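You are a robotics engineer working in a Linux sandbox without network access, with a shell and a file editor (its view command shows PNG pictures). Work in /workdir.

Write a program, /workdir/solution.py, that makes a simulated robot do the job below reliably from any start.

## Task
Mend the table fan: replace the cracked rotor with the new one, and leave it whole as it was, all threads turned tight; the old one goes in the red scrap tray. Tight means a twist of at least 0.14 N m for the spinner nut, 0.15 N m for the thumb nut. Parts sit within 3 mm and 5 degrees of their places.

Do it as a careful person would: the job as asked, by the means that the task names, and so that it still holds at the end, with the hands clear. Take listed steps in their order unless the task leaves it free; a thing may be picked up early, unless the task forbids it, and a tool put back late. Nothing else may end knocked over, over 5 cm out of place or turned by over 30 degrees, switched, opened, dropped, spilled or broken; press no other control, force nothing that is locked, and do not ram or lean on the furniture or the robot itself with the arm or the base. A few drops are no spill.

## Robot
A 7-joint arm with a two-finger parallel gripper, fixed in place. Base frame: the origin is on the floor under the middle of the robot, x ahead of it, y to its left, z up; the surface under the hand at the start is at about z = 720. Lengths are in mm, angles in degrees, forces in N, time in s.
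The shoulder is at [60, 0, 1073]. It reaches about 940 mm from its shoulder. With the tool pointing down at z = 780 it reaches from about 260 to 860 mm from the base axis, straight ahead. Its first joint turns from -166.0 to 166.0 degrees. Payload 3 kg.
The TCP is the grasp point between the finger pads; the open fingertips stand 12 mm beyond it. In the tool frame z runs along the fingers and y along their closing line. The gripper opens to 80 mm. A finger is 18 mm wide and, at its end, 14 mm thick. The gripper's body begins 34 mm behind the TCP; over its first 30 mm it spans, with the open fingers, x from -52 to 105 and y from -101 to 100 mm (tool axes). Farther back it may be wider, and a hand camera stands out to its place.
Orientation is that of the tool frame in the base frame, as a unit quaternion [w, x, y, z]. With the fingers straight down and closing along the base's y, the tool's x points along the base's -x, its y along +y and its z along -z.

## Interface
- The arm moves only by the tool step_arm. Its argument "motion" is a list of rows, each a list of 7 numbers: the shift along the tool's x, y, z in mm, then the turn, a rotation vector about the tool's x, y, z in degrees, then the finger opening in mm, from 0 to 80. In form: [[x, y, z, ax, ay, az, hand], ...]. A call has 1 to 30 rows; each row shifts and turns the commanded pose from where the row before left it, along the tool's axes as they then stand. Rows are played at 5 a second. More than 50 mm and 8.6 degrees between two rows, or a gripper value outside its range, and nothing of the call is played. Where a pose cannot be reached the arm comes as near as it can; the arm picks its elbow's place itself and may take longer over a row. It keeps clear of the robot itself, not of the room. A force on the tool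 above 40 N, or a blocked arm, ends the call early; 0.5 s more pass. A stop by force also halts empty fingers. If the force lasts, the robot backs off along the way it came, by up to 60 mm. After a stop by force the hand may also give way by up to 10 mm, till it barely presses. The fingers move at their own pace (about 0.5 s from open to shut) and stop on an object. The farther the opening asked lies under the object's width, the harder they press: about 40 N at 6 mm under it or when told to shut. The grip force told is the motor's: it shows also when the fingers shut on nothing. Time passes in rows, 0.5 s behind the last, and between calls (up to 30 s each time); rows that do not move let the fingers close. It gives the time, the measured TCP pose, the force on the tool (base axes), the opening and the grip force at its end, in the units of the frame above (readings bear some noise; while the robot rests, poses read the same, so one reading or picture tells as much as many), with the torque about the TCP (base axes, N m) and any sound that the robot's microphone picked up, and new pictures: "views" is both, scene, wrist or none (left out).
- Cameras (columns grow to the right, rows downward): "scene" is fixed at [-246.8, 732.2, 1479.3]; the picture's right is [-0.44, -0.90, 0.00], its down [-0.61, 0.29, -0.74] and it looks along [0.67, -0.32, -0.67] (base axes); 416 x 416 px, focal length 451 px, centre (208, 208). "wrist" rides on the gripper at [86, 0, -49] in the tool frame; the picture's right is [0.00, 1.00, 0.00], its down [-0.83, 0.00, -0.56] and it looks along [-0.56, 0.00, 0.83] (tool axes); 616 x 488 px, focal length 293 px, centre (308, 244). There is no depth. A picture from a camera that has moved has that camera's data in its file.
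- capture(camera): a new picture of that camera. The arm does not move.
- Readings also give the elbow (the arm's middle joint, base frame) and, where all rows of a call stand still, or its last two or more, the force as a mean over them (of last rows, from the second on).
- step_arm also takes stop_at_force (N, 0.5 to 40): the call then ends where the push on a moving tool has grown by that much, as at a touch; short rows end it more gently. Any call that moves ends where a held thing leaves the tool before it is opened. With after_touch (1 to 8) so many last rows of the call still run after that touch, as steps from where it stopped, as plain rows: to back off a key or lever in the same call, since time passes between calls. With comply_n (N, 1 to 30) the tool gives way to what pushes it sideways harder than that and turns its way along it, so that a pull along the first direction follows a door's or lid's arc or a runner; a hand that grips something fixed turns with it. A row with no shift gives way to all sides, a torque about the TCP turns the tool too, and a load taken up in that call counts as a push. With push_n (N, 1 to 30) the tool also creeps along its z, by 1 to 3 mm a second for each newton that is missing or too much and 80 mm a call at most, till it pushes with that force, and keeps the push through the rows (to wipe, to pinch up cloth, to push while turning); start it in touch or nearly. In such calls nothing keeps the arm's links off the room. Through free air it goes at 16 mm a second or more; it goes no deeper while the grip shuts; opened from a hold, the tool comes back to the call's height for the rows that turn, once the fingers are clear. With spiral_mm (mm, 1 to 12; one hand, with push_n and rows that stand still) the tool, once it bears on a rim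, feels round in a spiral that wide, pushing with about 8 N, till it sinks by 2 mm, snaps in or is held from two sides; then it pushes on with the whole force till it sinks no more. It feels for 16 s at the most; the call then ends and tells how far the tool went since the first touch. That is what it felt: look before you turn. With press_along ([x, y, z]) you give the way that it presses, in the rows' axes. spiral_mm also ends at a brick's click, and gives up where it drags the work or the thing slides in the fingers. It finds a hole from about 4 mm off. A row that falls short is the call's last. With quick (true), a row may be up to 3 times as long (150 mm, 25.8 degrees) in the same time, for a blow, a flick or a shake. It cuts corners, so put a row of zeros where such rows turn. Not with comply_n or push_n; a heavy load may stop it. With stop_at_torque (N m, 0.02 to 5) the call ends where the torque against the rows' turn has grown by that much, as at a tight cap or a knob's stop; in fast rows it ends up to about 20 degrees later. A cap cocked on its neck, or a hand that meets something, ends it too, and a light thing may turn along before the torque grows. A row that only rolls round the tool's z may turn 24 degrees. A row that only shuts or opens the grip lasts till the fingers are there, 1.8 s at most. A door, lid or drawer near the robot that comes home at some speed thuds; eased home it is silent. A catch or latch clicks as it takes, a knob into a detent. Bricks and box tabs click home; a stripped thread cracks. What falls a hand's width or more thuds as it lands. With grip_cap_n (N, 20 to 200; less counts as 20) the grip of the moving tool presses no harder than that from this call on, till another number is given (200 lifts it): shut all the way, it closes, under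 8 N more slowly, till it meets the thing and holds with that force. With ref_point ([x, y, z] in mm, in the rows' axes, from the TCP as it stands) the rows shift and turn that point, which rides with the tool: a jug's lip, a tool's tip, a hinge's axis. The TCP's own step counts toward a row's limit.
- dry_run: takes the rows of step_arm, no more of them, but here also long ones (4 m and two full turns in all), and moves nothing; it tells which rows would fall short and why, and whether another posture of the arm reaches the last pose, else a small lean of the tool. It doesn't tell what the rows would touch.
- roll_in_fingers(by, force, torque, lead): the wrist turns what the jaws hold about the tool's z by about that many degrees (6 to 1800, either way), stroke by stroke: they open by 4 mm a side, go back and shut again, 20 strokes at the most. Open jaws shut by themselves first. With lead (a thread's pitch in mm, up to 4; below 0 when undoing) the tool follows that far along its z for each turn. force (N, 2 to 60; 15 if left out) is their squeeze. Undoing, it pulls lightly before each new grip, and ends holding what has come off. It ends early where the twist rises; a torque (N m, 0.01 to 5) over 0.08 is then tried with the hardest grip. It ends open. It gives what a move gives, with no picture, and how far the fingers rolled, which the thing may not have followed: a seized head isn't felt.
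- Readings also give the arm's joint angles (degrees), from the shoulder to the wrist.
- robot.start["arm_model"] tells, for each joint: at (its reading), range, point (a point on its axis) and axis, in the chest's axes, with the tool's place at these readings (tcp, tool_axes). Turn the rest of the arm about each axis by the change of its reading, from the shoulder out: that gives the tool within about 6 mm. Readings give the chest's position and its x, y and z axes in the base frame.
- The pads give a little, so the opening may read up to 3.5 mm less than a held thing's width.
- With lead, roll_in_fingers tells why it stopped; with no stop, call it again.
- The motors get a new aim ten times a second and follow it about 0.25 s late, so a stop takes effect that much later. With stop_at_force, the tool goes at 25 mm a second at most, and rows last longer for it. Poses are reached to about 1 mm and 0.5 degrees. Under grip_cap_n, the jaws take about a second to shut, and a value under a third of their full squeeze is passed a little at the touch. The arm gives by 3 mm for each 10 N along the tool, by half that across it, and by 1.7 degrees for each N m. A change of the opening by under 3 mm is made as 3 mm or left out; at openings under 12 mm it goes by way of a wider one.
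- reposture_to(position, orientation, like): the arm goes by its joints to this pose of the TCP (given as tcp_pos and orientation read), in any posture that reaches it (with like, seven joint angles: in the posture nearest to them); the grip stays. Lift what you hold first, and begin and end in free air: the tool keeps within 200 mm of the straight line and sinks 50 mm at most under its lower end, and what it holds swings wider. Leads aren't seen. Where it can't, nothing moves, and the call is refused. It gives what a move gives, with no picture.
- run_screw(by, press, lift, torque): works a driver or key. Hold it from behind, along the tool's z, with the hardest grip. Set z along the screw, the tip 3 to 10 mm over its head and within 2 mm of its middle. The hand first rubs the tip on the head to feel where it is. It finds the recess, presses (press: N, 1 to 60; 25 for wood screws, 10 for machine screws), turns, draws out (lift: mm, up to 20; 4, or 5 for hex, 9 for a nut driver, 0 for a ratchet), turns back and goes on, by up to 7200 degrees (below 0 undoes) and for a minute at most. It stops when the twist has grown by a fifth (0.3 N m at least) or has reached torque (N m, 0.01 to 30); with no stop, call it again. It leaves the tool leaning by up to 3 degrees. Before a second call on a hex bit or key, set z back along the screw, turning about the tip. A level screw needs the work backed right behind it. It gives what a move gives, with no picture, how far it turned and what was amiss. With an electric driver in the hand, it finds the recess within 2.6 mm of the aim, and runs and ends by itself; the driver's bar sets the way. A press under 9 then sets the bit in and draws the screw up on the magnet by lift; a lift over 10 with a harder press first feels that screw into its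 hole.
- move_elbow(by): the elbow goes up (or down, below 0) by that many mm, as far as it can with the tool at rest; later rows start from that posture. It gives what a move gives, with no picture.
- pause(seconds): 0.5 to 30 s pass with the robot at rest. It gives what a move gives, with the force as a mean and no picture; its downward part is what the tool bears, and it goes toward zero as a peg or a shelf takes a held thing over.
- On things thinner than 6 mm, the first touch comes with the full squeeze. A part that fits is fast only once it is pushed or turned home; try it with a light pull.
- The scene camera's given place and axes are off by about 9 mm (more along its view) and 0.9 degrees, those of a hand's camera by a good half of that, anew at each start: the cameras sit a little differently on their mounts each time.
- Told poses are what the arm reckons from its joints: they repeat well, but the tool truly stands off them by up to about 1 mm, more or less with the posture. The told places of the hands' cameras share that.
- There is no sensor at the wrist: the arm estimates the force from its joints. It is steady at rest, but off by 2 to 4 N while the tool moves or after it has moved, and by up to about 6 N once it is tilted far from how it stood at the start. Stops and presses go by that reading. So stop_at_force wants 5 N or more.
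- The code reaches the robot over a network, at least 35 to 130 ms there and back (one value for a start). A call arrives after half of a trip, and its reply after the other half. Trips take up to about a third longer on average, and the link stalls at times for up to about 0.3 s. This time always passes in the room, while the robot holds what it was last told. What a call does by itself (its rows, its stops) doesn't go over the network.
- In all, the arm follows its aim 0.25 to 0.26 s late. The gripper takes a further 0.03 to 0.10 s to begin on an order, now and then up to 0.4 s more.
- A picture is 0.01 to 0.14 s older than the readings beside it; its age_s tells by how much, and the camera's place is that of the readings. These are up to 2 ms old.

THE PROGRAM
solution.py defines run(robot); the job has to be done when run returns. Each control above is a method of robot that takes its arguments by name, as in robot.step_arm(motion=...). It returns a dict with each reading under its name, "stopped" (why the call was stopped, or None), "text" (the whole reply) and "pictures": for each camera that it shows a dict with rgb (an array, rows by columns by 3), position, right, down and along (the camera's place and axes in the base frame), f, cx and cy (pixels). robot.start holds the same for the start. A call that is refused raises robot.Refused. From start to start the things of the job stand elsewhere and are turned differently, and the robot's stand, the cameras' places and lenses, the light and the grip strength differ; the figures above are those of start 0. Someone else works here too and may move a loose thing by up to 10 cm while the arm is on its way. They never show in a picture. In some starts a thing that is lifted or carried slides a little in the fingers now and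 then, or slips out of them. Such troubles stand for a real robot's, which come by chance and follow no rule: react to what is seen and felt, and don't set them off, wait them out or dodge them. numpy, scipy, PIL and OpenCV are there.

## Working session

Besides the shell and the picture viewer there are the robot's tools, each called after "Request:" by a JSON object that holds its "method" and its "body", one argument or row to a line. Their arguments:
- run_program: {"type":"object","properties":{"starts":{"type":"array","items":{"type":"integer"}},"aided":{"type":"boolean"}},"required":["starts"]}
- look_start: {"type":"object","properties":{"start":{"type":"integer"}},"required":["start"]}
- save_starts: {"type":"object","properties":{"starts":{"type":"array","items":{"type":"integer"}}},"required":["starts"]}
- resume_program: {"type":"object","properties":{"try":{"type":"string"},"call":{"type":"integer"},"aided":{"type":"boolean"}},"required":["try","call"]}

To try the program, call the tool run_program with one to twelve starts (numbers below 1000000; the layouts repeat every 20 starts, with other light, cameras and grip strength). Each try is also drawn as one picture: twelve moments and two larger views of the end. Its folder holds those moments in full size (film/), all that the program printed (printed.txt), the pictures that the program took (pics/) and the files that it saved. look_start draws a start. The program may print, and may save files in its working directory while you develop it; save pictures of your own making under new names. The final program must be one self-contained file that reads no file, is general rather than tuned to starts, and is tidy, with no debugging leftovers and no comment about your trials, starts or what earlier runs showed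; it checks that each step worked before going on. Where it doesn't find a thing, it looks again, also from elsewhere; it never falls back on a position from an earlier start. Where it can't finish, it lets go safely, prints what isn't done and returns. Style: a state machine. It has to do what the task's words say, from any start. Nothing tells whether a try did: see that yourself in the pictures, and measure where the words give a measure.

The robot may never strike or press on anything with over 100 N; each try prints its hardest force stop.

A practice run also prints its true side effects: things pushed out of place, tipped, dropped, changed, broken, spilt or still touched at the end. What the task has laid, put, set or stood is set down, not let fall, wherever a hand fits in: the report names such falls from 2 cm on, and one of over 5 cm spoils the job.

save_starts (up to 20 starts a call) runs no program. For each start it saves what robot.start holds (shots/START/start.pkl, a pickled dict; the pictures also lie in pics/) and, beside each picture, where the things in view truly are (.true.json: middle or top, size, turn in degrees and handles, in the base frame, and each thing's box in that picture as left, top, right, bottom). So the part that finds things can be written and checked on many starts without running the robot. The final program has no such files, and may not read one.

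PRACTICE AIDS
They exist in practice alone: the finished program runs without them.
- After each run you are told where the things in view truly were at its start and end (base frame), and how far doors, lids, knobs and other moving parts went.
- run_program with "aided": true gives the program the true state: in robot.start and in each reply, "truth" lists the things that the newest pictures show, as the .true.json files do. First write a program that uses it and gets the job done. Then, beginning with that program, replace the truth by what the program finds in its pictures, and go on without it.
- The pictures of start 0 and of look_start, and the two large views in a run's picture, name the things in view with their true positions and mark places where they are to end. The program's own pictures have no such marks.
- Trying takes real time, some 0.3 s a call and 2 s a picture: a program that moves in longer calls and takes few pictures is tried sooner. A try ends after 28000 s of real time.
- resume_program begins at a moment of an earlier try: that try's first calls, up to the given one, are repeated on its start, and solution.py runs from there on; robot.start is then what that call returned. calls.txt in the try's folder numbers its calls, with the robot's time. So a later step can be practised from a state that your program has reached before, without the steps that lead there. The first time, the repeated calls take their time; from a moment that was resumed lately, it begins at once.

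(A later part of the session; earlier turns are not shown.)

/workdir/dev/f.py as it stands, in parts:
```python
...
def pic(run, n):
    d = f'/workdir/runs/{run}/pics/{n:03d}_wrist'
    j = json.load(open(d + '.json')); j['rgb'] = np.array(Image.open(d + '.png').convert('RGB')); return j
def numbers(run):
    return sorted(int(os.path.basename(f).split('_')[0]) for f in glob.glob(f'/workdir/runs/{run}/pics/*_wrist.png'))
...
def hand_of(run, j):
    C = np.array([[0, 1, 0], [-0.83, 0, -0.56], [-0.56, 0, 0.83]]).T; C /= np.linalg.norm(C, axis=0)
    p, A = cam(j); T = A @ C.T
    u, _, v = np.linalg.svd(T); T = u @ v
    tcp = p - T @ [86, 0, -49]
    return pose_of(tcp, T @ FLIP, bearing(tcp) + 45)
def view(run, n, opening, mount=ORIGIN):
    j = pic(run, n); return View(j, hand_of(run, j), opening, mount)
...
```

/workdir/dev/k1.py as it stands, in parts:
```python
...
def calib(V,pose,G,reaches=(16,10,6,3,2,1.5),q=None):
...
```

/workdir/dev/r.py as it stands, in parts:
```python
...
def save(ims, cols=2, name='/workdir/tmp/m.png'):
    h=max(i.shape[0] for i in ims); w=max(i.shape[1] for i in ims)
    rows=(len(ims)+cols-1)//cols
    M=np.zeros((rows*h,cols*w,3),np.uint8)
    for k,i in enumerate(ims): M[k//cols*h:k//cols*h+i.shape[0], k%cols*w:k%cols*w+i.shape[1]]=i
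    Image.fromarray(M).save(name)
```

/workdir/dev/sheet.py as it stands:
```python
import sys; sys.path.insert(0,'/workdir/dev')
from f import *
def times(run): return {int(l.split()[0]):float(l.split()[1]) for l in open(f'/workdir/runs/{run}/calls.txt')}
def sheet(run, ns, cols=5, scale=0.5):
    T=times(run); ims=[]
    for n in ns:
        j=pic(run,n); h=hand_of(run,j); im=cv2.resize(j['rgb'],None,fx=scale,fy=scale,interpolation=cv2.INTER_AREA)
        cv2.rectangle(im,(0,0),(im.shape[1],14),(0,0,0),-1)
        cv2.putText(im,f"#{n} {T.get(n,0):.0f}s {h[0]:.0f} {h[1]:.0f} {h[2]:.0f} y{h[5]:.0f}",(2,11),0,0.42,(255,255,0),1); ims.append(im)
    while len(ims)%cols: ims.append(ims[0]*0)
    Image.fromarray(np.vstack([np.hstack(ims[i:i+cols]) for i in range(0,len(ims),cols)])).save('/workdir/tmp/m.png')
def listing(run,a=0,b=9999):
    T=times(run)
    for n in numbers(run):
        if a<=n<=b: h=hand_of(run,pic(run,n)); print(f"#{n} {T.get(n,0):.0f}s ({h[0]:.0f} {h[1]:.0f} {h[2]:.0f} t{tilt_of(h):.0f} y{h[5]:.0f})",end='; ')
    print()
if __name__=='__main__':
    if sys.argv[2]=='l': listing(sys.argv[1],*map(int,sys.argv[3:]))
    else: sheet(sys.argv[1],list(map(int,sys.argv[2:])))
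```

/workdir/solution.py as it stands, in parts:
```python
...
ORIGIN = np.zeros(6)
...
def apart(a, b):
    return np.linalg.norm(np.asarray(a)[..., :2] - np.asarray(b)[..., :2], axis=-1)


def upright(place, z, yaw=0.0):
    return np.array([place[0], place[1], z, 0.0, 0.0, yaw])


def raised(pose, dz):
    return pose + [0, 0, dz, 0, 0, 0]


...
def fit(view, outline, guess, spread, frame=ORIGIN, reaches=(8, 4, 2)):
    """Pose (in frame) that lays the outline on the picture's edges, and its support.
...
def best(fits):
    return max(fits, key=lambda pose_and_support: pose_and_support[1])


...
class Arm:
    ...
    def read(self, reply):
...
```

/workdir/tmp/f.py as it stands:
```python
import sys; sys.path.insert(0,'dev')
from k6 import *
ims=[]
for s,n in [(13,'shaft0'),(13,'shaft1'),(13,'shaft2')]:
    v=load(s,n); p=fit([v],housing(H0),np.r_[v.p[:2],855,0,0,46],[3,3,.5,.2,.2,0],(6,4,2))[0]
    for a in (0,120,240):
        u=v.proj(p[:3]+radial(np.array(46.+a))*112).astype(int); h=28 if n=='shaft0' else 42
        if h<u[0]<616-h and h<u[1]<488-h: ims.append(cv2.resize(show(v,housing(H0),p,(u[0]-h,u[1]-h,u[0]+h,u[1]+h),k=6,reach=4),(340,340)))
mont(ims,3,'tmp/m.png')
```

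Request:
{"method": "run_program", "body": {
  "starts": [516,517,518,519,600,601,602,603,604,605,606,607]
}}

```text
start 516: the program ran to its end; ended at 1326 s after 591 calls; force stops 0; side effects: none; picture: runs/033_start516/film.png
truly, at the start (base frame, mm): new rotor middle [338.0, 604.0, 739.0], turned 31.0 degrees; front grille middle [563.0, 450.0, 875.0], turned -45.0 degrees; spinner nut middle [555.0, 442.0, 856.0], turned -45.0 degrees; thumb nut middle [636.0, 523.0, 867.0], turned -45.0 degrees; thumb nut middle [445.0, 471.0, 867.0], turned -45.0 degrees; thumb nut middle [585.0, 332.0, 867.0], turned -45.0 degrees; cracked rotor middle [559.0, 443.0, 827.0], turned -45.0 degrees; fan scrap top [828.0, 319.0, 724.0], turned -38.0 degrees; teal table fan middle [564.0, 450.0, 794.0], turned -45.0 degrees
truly, at the end (base frame, mm): new rotor middle [550.0, 445.0, 827.0], turned 71.0 degrees; front grille middle [560.0, 450.0, 875.0], turned -46.0 degrees; spinner nut middle [553.0, 442.0, 856.0], turned 174.0 degrees; thumb nut middle [635.0, 521.0, 867.0], turned -98.0 degrees; thumb nut middle [443.0, 473.0, 867.0], turned -86.0 degrees; thumb nut middle [581.0, 331.0, 867.0], turned -114.0 degrees; cracked rotor middle [818.0, 310.0, 743.0], turned -111.0 degrees; fan scrap top [828.0, 319.0, 724.0], turned -38.0 degrees; teal table fan middle [562.0, 450.0, 794.0], turned -46.0 degrees; leaflet middle [694.0, 717.0, 853.0], turned -47.0 degrees; red scrap tray middle [828.0, 319.0, 737.0], turned -38.0 degrees
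Setback: the new rotor is not seen where it was.
A spinner nut is in its seat, turned tight with 0.29 N m.
A thumb nut is in its seat, turned tight with 0.42 N m.
A thumb nut is in its seat, turned tight with 0.45 N m.
A thumb nut is in its seat, turned tight with 0.32 N m.
The fan has its new rotor and is closed tight; the cracked rotor lies in the tray.

start 517: the program ran to its end; ended at 1376 s after 682 calls; force stops 0; side effects: none; picture: runs/033_start517/film.png
truly, at the start (base frame, mm): new rotor middle [151.0, 611.0, 739.0], turned 94.0 degrees; front grille middle [422.0, 379.0, 875.0], turned -45.0 degrees; spinner nut middle [414.0, 371.0, 856.0], turned -45.0 degrees; thumb nut middle [494.0, 452.0, 867.0], turned -45.0 degrees; thumb nut middle [304.0, 401.0, 867.0], turned -45.0 degrees; thumb nut middle [443.0, 261.0, 867.0], turned -45.0 degrees; cracked rotor middle [418.0, 373.0, 827.0], turned -45.0 degrees; fan scrap top [669.0, 139.0, 724.0], turned -73.0 degrees; teal table fan middle [422.0, 380.0, 794.0], turned -45.0 degrees
truly, at the end (base frame, mm): new rotor middle [407.0, 369.0, 827.0], turned 140.0 degrees; front grille middle [419.0, 378.0, 875.0], turned -45.0 degrees; spinner nut middle [410.0, 370.0, 856.0], turned 156.0 degrees; thumb nut middle [491.0, 451.0, 867.0], turned -99.0 degrees; thumb nut middle [300.0, 400.0, 867.0], turned 155.0 degrees; thumb nut middle [439.0, 260.0, 867.0], turned -80.0 degrees; cracked rotor middle [669.0, 136.0, 743.0], turned -123.0 degrees; fan scrap top [669.0, 139.0, 724.0], turned -73.0 degrees; teal table fan middle [419.0, 379.0, 794.0], turned -45.0 degrees; leaflet middle [576.0, 616.0, 853.0], turned -33.0 degrees
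A spinner nut is in its seat, turned tight with 0.35 N m.
A thumb nut is in its seat, turned tight with 0.44 N m.
A thumb nut is in its seat, turned tight with 0.30 N m.
A thumb nut is in its seat, turned tight with 0.34 N m.
The fan has its new rotor and is closed tight; the cracked rotor lies in the tray.

start 518: the program ran to its end; ended at 1308 s after 610 calls; force stops 1, the hardest at 40 N; side effects: none; picture: runs/033_start518/film.png
truly, at the start (base frame, mm): new rotor middle [196.0, 574.0, 739.0], turned -158.0 degrees; front grille middle [386.0, 415.0, 875.0], turned -45.0 degrees; spinner nut middle [378.0, 407.0, 856.0], turned -45.0 degrees; thumb nut middle [459.0, 487.0, 867.0], turned -45.0 degrees; thumb nut middle [268.0, 436.0, 867.0], turned -45.0 degrees; thumb nut middle [408.0, 296.0, 867.0], turned -45.0 degrees; cracked rotor middle [383.0, 408.0, 827.0], turned -45.0 degrees; fan scrap top [611.0, 146.0, 724.0], turned -23.0 degrees
truly, at the end (base frame, mm): new rotor middle [380.0, 404.0, 827.0], turned -103.0 degrees; front grille middle [384.0, 416.0, 875.0], turned -45.0 degrees; spinner nut middle [376.0, 407.0, 856.0], turned 166.0 degrees; thumb nut middle [456.0, 488.0, 867.0], turned -95.0 degrees; thumb nut middle [266.0, 436.0, 867.0], turned -62.0 degrees; thumb nut middle [406.0, 297.0, 867.0], turned -95.0 degrees; cracked rotor middle [613.0, 142.0, 743.0], turned -127.0 degrees; fan scrap top [611.0, 146.0, 724.0], turned -23.0 degrees; teal table fan middle [384.0, 416.0, 794.0], turned -45.0 degrees; leaflet middle [560.0, 624.0, 853.0], turned -34.0 degrees
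A spinner nut is in its seat, turned tight with 0.31 N m.
A thumb nut is in its seat, turned tight with 0.32 N m.
A thumb nut is in its seat, turned tight with 0.32 N m.
A thumb nut is in its seat, turned tight with 0.34 N m.
The fan has its new rotor and is closed tight; the cracked rotor lies in the tray.

start 519: the program ran to its end; ended at 1331 s after 619 calls; force stops 0; side effects: none; picture: runs/033_start519/film.png
truly, at the start (base frame, mm): new rotor middle [235.0, 671.0, 739.0], turned 120.0 degrees; front grille middle [351.0, 450.0, 875.0], turned -45.0 degrees; spinner nut middle [343.0, 442.0, 856.0], turned -45.0 degrees; thumb nut middle [424.0, 523.0, 867.0], turned -45.0 degrees; thumb nut middle [233.0, 471.0, 867.0], turned -45.0 degrees; thumb nut middle [372.0, 332.0, 867.0], turned -45.0 degrees; cracked rotor middle [347.0, 443.0, 827.0], turned -45.0 degrees; fan scrap top [602.0, 253.0, 724.0], turned -53.0 degrees; teal table fan middle [351.0, 450.0, 794.0], turned -45.0 degrees
truly, at the end (base frame, mm): new rotor middle [339.0, 436.0, 827.0], turned -167.0 degrees; front grille middle [348.0, 449.0, 875.0], turned -45.0 degrees; spinner nut middle [340.0, 440.0, 856.0], turned 174.0 degrees; thumb nut middle [421.0, 520.0, 867.0], turned -96.0 degrees; thumb nut middle [230.0, 471.0, 867.0], turned 179.0 degrees; thumb nut middle [368.0, 330.0, 867.0], turned -83.0 degrees; cracked rotor middle [604.0, 250.0, 743.0], turned -121.0 degrees; fan scrap top [602.0, 253.0, 724.0], turned -53.0 degrees; teal table fan middle [348.0, 449.0, 794.0], turned -46.0 degrees; leaflet middle [674.0, 598.0, 853.0], turned -55.0 degrees; red scrap tray middle [602.0, 253.0, 737.0], turned -53.0 degrees
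A spinner nut is in its seat, turned tight with 0.40 N m.
A thumb nut is in its seat, turned tight with 0.30 N m.
A thumb nut is in its seat, turned tight with 0.31 N m.
A thumb nut is in its seat, turned tight with 0.41 N m.
The fan has its new rotor and is closed tight; the cracked rotor lies in the tray.

start 600: the program ran to its end; ended at 1312 s after 611 calls; force stops 0; side effects: none; picture: runs/033_start600/film.png
truly, at the start (base frame, mm): new rotor middle [298.0, 677.0, 739.0], turned -166.0 degrees; front grille middle [493.0, 450.0, 875.0], turned -45.0 degrees; spinner nut middle [484.0, 442.0, 856.0], turned -45.0 degrees; thumb nut middle [565.0, 523.0, 867.0], turned -45.0 degrees; thumb nut middle [374.0, 471.0, 867.0], turned -45.0 degrees; thumb nut middle [514.0, 332.0, 867.0], turned -45.0 degrees; cracked rotor middle [489.0, 443.0, 827.0], turned -45.0 degrees; fan scrap top [699.0, 227.0, 724.0], turned -81.0 degrees
truly, at the end (base frame, mm): new rotor middle [488.0, 435.0, 827.0], turned -121.0 degrees; front grille middle [493.0, 447.0, 875.0], turned -43.0 degrees; spinner nut middle [486.0, 439.0, 856.0], turned -166.0 degrees; thumb nut middle [564.0, 522.0, 867.0], turned -87.0 degrees; thumb nut middle [375.0, 465.0, 867.0], turned -103.0 degrees; thumb nut middle [518.0, 330.0, 867.0], turned -123.0 degrees; cracked rotor middle [703.0, 223.0, 743.0], turned -116.0 degrees; fan scrap top [699.0, 227.0, 724.0], turned -81.0 degrees; teal table fan middle [494.0, 448.0, 794.0], turned -43.0 degrees; leaflet middle [774.0, 590.0, 853.0], turned -46.0 degrees; red scrap tray middle [699.0, 227.0, 737.0], turned -81.0 degrees
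A spinner nut is in its seat, turned tight with 0.28 N m.
A thumb nut is in its seat, turned tight with 0.27 N m.
A thumb nut is in its seat, turned tight with 0.39 N m.
A thumb nut is in its seat, turned tight with 0.26 N m.
The fan has its new rotor and is closed tight; the cracked rotor lies in the tray.

start 601: the program ran to its end; ended at 1574 s after 793 calls; force stops 0; side effects: none; picture: runs/033_start601/film.png
truly, at the start (base frame, mm): new rotor middle [32.0, 552.0, 739.0], turned 84.0 degrees; front grille middle [351.0, 379.0, 875.0], turned -45.0 degrees; spinner nut middle [343.0, 371.0, 856.0], turned -45.0 degrees; thumb nut middle [424.0, 452.0, 867.0], turned -45.0 degrees; thumb nut middle [233.0, 401.0, 867.0], turned -45.0 degrees; thumb nut middle [372.0, 261.0, 867.0], turned -45.0 degrees; cracked rotor middle [347.0, 373.0, 827.0], turned -45.0 degrees; fan scrap top [594.0, 158.0, 724.0], turned -40.0 degrees; teal table fan middle [351.0, 380.0, 794.0], turned -45.0 degrees; leaflet middle [503.0, 585.0, 853.0], turned -50.0 degrees
truly, at the end (base frame, mm): new rotor middle [338.0, 366.0, 827.0], turned 134.0 degrees; front grille middle [351.0, 376.0, 875.0], turned -46.0 degrees; spinner nut middle [342.0, 368.0, 856.0], turned -13.0 degrees; thumb nut middle [424.0, 447.0, 867.0], turned -96.0 degrees; thumb nut middle [233.0, 399.0, 867.0], turned -70.0 degrees; thumb nut middle [370.0, 257.0, 867.0], turned -87.0 degrees; cracked rotor middle [596.0, 154.0, 743.0], turned -126.0 degrees; fan scrap top [594.0, 158.0, 724.0], turned -40.0 degrees; teal table fan middle [351.0, 376.0, 794.0], turned -46.0 degrees; leaflet middle [503.0, 585.0, 853.0], turned -50.0 degrees; red scrap tray middle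 [594.0, 158.0, 737.0], turned -40.0 degrees
Setback: the spinner nut is not seen where it was.
A spinner nut is in its seat, turned tight with 0.26 N m.
Setback: the part has slipped out of the fingers.
A thumb nut is in its seat, turned tight with 0.45 N m.
A thumb nut is in its seat, turned tight with 0.31 N m.
A thumb nut is in its seat, turned tight with 0.34 N m.
The fan has its new rotor and is closed tight; the cracked rotor lies in the tray.

start 602: the program ran to its end; ended at 1477 s after 715 calls; force stops 0; side effects: none; picture: runs/033_start602/film.png
truly, at the start (base frame, mm): new rotor middle [247.0, 701.0, 739.0], turned -89.0 degrees; front grille middle [528.0, 485.0, 875.0], turned -45.0 degrees; spinner nut middle [520.0, 477.0, 856.0], turned -45.0 degrees; thumb nut middle [600.0, 558.0, 867.0], turned -45.0 degrees; thumb nut middle [410.0, 507.0, 867.0], turned -45.0 degrees; thumb nut middle [549.0, 367.0, 867.0], turned -45.0 degrees; cracked rotor middle [524.0, 479.0, 827.0], turned -45.0 degrees; fan scrap top [725.0, 246.0, 724.0], turned -53.0 degrees
truly, at the end (base frame, mm): new rotor middle [520.0, 474.0, 827.0], turned -74.0 degrees; front grille middle [524.0, 484.0, 875.0], turned -46.0 degrees; spinner nut middle [516.0, 475.0, 856.0], turned 175.0 degrees; thumb nut middle [598.0, 554.0, 867.0], turned -119.0 degrees; thumb nut middle [406.0, 507.0, 867.0], turned 156.0 degrees; thumb nut middle [543.0, 364.0, 867.0], turned -82.0 degrees; cracked rotor middle [725.0, 244.0, 743.0], turned -118.0 degrees; fan scrap top [725.0, 246.0, 724.0], turned -53.0 degrees; teal table fan middle [524.0, 483.0, 794.0], turned -46.0 degrees; leaflet middle [751.0, 685.0, 853.0], turned -46.0 degrees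; red scrap tray middle [725.0, 246.0, 737.0], turned -53.0 degrees
Setback: the new rotor is not seen where it was.
Setback: the new rotor sits askew in the fingers.
Setback: the new rotor is not in its seat.
A spinner nut is in its seat, turned tight with 0.43 N m.
A thumb nut is in its seat, turned tight with 0.33 N m.
A thumb nut is in its seat, turned tight with 0.35 N m.
A thumb nut is in its seat, turned tight with 0.32 N m.
The fan has its new rotor and is closed tight; the cracked rotor lies in the tray.

start 603: the program ran to its end; ended at 1333 s after 628 calls; force stops 0; side effects: none; picture: runs/033_start603/film.png
truly, at the start (base frame, mm): new rotor middle [328.0, 637.0, 739.0], turned 143.0 degrees; front grille middle [493.0, 450.0, 875.0], turned -45.0 degrees; spinner nut middle [484.0, 442.0, 856.0], turned -45.0 degrees; thumb nut middle [565.0, 523.0, 867.0], turned -45.0 degrees; thumb nut middle [374.0, 471.0, 867.0], turned -45.0 degrees; thumb nut middle [514.0, 332.0, 867.0], turned -45.0 degrees; cracked rotor middle [489.0, 443.0, 827.0], turned -45.0 degrees; fan scrap top [696.0, 252.0, 724.0], turned -16.0 degrees
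truly, at the end (base frame, mm): new rotor middle [482.0, 437.0, 827.0], turned -160.0 degrees; front grille middle [489.0, 450.0, 875.0], turned -44.0 degrees; spinner nut middle [482.0, 441.0, 856.0], turned 168.0 degrees; thumb nut middle [562.0, 523.0, 867.0], turned -102.0 degrees; thumb nut middle [372.0, 470.0, 867.0], turned -67.0 degrees; thumb nut middle [513.0, 332.0, 867.0], turned -93.0 degrees; cracked rotor middle [698.0, 247.0, 743.0], turned -114.0 degrees; fan scrap top [696.0, 252.0, 724.0], turned -16.0 degrees; teal table fan middle [490.0, 450.0, 794.0], turned -44.0 degrees; leaflet middle [632.0, 763.0, 853.0], turned -38.0 degrees; red scrap tray middle [696.0, 252.0, 737.0], turned -16.0 degrees
Setback: the part has slipped out of the fingers.
Setback: the part has slipped out of the fingers.
A spinner nut is in its seat, turned tight with 0.36 N m.
A thumb nut is in its seat, turned tight with 0.30 N m.
A thumb nut is in its seat, turned tight with 0.42 N m.
A thumb nut is in its seat, turned tight with 0.29 N m.
The fan has its new rotor and is closed tight; the cracked rotor lies in the tray.

start 604: the program ran to its end; ended at 1428 s after 699 calls; force stops 0; side effects: none; picture: runs/033_start604/film.png
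truly, at the start (base frame, mm): new rotor middle [268.0, 703.0, 739.0], turned -10.0 degrees; front grille middle [457.0, 485.0, 875.0], turned -45.0 degrees; spinner nut middle [449.0, 477.0, 856.0], turned -45.0 degrees; thumb nut middle [530.0, 558.0, 867.0], turned -45.0 degrees; thumb nut middle [339.0, 507.0, 867.0], turned -45.0 degrees; thumb nut middle [479.0, 367.0, 867.0], turned -45.0 degrees; cracked rotor middle [453.0, 479.0, 827.0], turned -45.0 degrees; fan scrap top [714.0, 284.0, 724.0], turned -31.0 degrees
truly, at the end (base frame, mm): new rotor middle [443.0, 481.0, 827.0], turned 51.0 degrees; front grille middle [453.0, 485.0, 875.0], turned -43.0 degrees; spinner nut middle [444.0, 477.0, 856.0], turned 174.0 degrees; thumb nut middle [523.0, 560.0, 867.0], turned -95.0 degrees; thumb nut middle [334.0, 503.0, 867.0], turned -77.0 degrees; thumb nut middle [477.0, 368.0, 867.0], turned -170.0 degrees; cracked rotor middle [716.0, 278.0, 743.0], turned -119.0 degrees; fan scrap top [714.0, 284.0, 724.0], turned -31.0 degrees; teal table fan middle [453.0, 486.0, 794.0], turned -43.0 degrees; leaflet middle [600.0, 753.0, 853.0], turned -39.0 degrees; red scrap tray middle [714.0, 284.0, 737.0], turned -31.0 degrees
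Setback: the part has slipped out of the fingers.
Setback: the new rotor is not seen where it was.
A spinner nut is in its seat, turned tight with 0.25 N m.
A thumb nut is in its seat, turned tight with 0.46 N m.
A thumb nut is in its seat, turned tight with 0.35 N m.
A thumb nut is in its seat, turned tight with 0.28 N m.
The fan has its new rotor and is closed tight; the cracked rotor lies in the tray.

start 605: the program ran to its end; ended at 1356 s after 653 calls; force stops 0; side effects: none; picture: runs/033_start605/film.png
truly, at the start (base frame, mm): new rotor middle [227.0, 594.0, 739.0], turned 32.0 degrees; front grille middle [422.0, 450.0, 875.0], turned -45.0 degrees; spinner nut middle [414.0, 442.0, 856.0], turned -45.0 degrees; thumb nut middle [494.0, 523.0, 867.0], turned -45.0 degrees; thumb nut middle [304.0, 471.0, 867.0], turned -45.0 degrees; thumb nut middle [443.0, 332.0, 867.0], turned -45.0 degrees; cracked rotor middle [418.0, 443.0, 827.0], turned -45.0 degrees; fan scrap top [705.0, 272.0, 724.0], turned -22.0 degrees; teal table fan middle [422.0, 450.0, 794.0], turned -45.0 degrees
truly, at the end (base frame, mm): new rotor middle [408.0, 439.0, 827.0], turned 129.0 degrees; front grille middle [420.0, 448.0, 875.0], turned -45.0 degrees; thumb nut middle [493.0, 520.0, 867.0], turned -96.0 degrees; thumb nut middle [302.0, 469.0, 867.0], turned -112.0 degrees; thumb nut middle [442.0, 330.0, 867.0], turned -161.0 degrees; cracked rotor middle [708.0, 270.0, 743.0], turned -120.0 degrees; fan scrap top [705.0, 272.0, 724.0], turned -22.0 degrees; teal table fan middle [421.0, 448.0, 794.0], turned -45.0 degrees; leaflet middle [588.0, 698.0, 853.0], turned -41.0 degrees; red scrap tray middle [705.0, 272.0, 737.0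], turned -22.0 degrees
A spinner nut is in its seat, turned tight with 0.31 N m.
A thumb nut is in its seat, turned tight with 0.44 N m.
A thumb nut is in its seat, turned tight with 0.35 N m.
A thumb nut is in its seat, turned tight with 0.41 N m.
The fan has its new rotor and is closed tight; the cracked rotor lies in the tray.

start 606: the program ran to its end; ended at 1389 s after 632 calls; force stops 0; side effects: none; picture: runs/033_start606/film.png
truly, at the start (base frame, mm): new rotor middle [377.0, 619.0, 739.0], turned 19.0 degrees; front grille middle [493.0, 379.0, 875.0], turned -45.0 degrees; spinner nut middle [484.0, 371.0, 856.0], turned -45.0 degrees; thumb nut middle [565.0, 452.0, 867.0], turned -45.0 degrees; thumb nut middle [374.0, 401.0, 867.0], turned -45.0 degrees; thumb nut middle [514.0, 261.0, 867.0], turned -45.0 degrees; cracked rotor middle [489.0, 373.0, 827.0], turned -45.0 degrees; fan scrap top [727.0, 155.0, 724.0], turned -75.0 degrees; teal table fan middle [493.0, 380.0, 794.0], turned -45.0 degrees
truly, at the end (base frame, mm): new rotor middle [480.0, 374.0, 827.0], turned 59.0 degrees; front grille middle [492.0, 377.0, 875.0], turned -50.0 degrees; spinner nut middle [482.0, 370.0, 856.0], turned 166.0 degrees; thumb nut middle [570.0, 443.0, 867.0], turned -93.0 degrees; thumb nut middle [375.0, 409.0, 867.0], turned -73.0 degrees; thumb nut middle [502.0, 257.0, 867.0], turned -131.0 degrees; cracked rotor middle [729.0, 151.0, 743.0], turned -118.0 degrees; fan scrap top [727.0, 155.0, 724.0], turned -75.0 degrees; teal table fan middle [492.0, 378.0, 794.0], turned -50.0 degrees; leaflet middle [709.0, 621.0, 853.0], turned -46.0 degrees; red scrap tray middle [727.0, 155.0, 737.0], turned -75.0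 degrees
Setback: the spinner nut does not go down its thread.
Setback: the fan is not seen where it was.
A spinner nut is in its seat, turned tight with 0.31 N m.
A thumb nut is in its seat, turned tight with 0.27 N m.
A thumb nut is in its seat, turned tight with 0.44 N m.
A thumb nut is in its seat, turned tight with 0.28 N m.
The fan has its new rotor and is closed tight; the cracked rotor lies in the tray.

start 607: the program ran to its end; ended at 1244 s after 568 calls; force stops 0; side effects: none; picture: runs/033_start607/film.png
truly, at the start (base frame, mm): new rotor middle [56.0, 686.0, 739.0], turned -171.0 degrees; front grille middle [316.0, 415.0, 875.0], turned -45.0 degrees; spinner nut middle [308.0, 407.0, 856.0], turned -45.0 degrees; thumb nut middle [388.0, 487.0, 867.0], turned -45.0 degrees; thumb nut middle [197.0, 436.0, 867.0], turned -45.0 degrees; thumb nut middle [337.0, 296.0, 867.0], turned -45.0 degrees; cracked rotor middle [312.0, 408.0, 827.0], turned -45.0 degrees; fan scrap top [494.0, 199.0, 724.0], turned -28.0 degrees
truly, at the end (base frame, mm): new rotor middle [309.0, 402.0, 827.0], turned -112.0 degrees; front grille middle [314.0, 414.0, 875.0], turned -44.0 degrees; spinner nut middle [306.0, 405.0, 856.0], turned 165.0 degrees; thumb nut middle [385.0, 487.0, 867.0], turned -98.0 degrees; thumb nut middle [195.0, 433.0, 867.0], turned -111.0 degrees; thumb nut middle [337.0, 296.0, 867.0], turned -96.0 degrees; cracked rotor middle [496.0, 197.0, 743.0], turned -123.0 degrees; fan scrap top [494.0, 199.0, 724.0], turned -28.0 degrees; teal table fan middle [314.0, 414.0, 794.0], turned -44.0 degrees; leaflet middle [554.0, 614.0, 853.0], turned -45.0 degrees; red scrap tray middle [494.0, 199.0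, 737.0], turned -28.0 degrees
A spinner nut is in its seat, turned tight with 0.62 N m.
A thumb nut is in its seat, turned tight with 0.27 N m.
A thumb nut is in its seat, turned tight with 0.46 N m.
A thumb nut is in its seat, turned tight with 0.39 N m.
The fan has its new rotor and is closed tight; the cracked rotor lies in the tray.
```

```bash
cd /workdir; cmp solution.py runs/033_start605/solution.py && echo "solution.py is the tested file"; python3 - <<'EOF'
import sys; sys.path.insert(0,'dev')
from sheet import *
ims=[]; sp=[]
for s in [516,517,518,519,600,601,602,603,604,605,606,607]:
    run=f'033_start{s}'; ns=numbers(run)
    im=cv2.resize(pic(run,ns[-1])['rgb'],None,fx=0.62,fy=0.62,interpolation=cv2.INTER_AREA)
    cv2.putText(im,str(s),(4,20),0,0.7,(255,255,0),2); ims.append(im)
    if s in (602,605,606,607):
        mount,fan,err=calib(run); H={n:hand_of(run,pic(run,n)) for n in ns}
        n=[n for n in ns if apart(H[n],fan)<25 and 858<H[n][2]<868][-1]
        v=view(run,n,39,mount)
        p,share=best(fit(v,spinner_outline,raised(ORIGIN,r),(0.25,2,4,0,0,0),upright(H[n],fan[2]-9,v.hand[5])) for r in (0,3,6))
        print(s,'last spinner view',n,'height over its seat %.1f mm, support %.2f'%(p[2],share))
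        im=cv2.resize(pic(run,n)['rgb'],None,fx=0.62,fy=0.62,interpolation=cv2.INTER_AREA)
        cv2.putText(im,f'{s} spinner',(4,20),0,0.7,(255,255,0),2); sp.append(im)
    H=[hand_of(run,pic(run,n)) for n in ns]
    if s in (601,603,604):
        print(s,'searches begin at',[(ns[i-1],H[i-1][:3].round().tolist(),ns[i]) for i in range(15,len(ns)-1) if 1010<H[i][2]<1030 and H[i-1][2]<1000])
ims+=sp
Image.fromarray(np.vstack([np.hstack(ims[i:i+4]) for i in range(0,16,4)])).save('tmp/m.png')
EOF
```

```text
solution.py is the tested file
601 searches begin at [(349, [110.0, 416.0, 790.0], 355), (469, [145.0, 750.0, 758.0], 476)]
602 last spinner view 504 height over its seat -0.5 mm, support 0.97
603 searches begin at [(337, [333.0, 639.0, 758.0], 345)]
604 searches begin at [(338, [266.0, 699.0, 790.0], 345)]
605 last spinner view 412 height over its seat -0.2 mm, support 0.97
606 last spinner view 448 height over its seat -0.6 mm, support 0.69
607 last spinner view 403 height over its seat -0.9 mm, support 0.98
```

View /workdir/tmp/m.png

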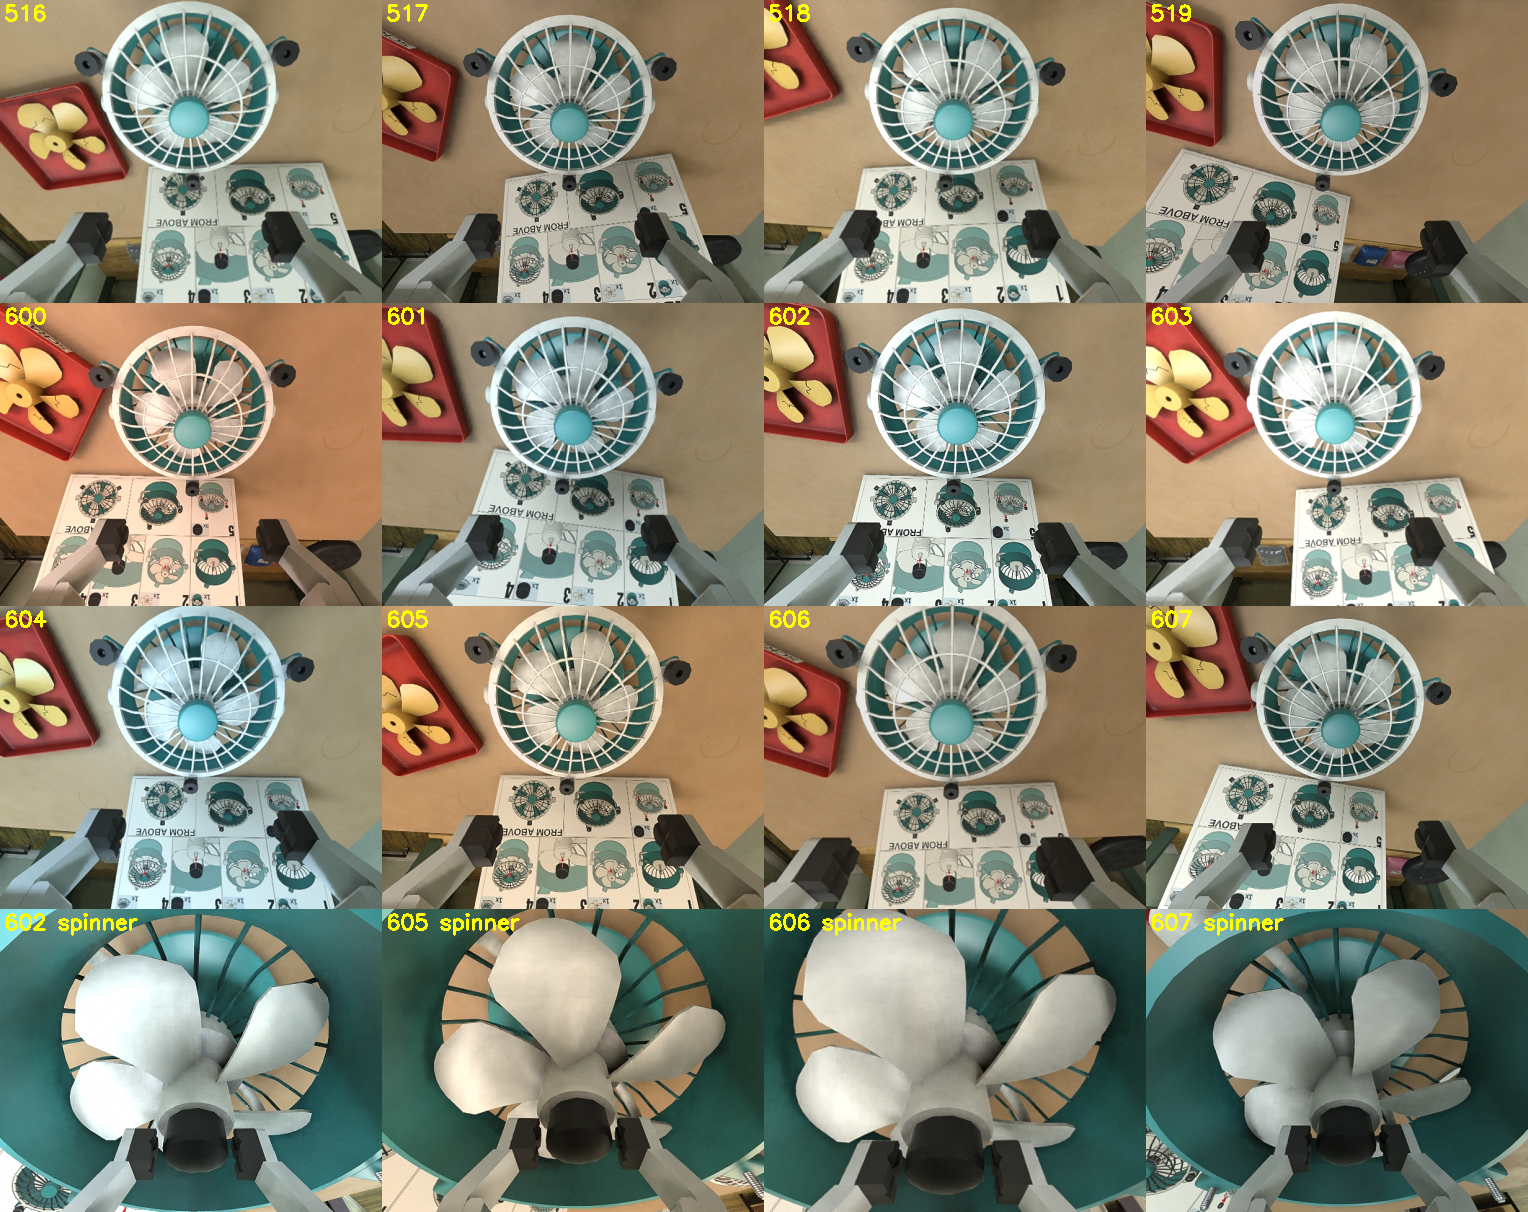

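```bash
cd /workdir && ls -l --time-style=full-iso solution.py && wc -l solution.py && python3 -c "import ast;ast.parse(open('solution.py').read());print('parses')" && grep -nE "open\(|truth|pickle|imwrite|imread|np\.load|np\.save" solution.py; md5sum solution.py; find . -path '*033*' -name 'solution*.py' | head -3 | xargs -r md5sum; ls -d */ | head -30
```

```text
-rw-r--r-- 1 agent agent 82144 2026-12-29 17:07:23.408203947 +0000 solution.py
1805 solution.py
parses
6325741565584d3381953e25fe4fb7ce  solution.py
6325741565584d3381953e25fe4fb7ce  ./runs/033_start601/solution.py
6325741565584d3381953e25fe4fb7ce  ./runs/033_start603/solution.py
6325741565584d3381953e25fe4fb7ce  ./runs/033_start607/solution.py
dev/
pics/
runs/
shots/
src/
src_010/
src_011/
src_012/
src_013/
src_016/
src_017/
src_019/
src_021/
src_028/
src_029/
src_031/
start0/
tmp/
```

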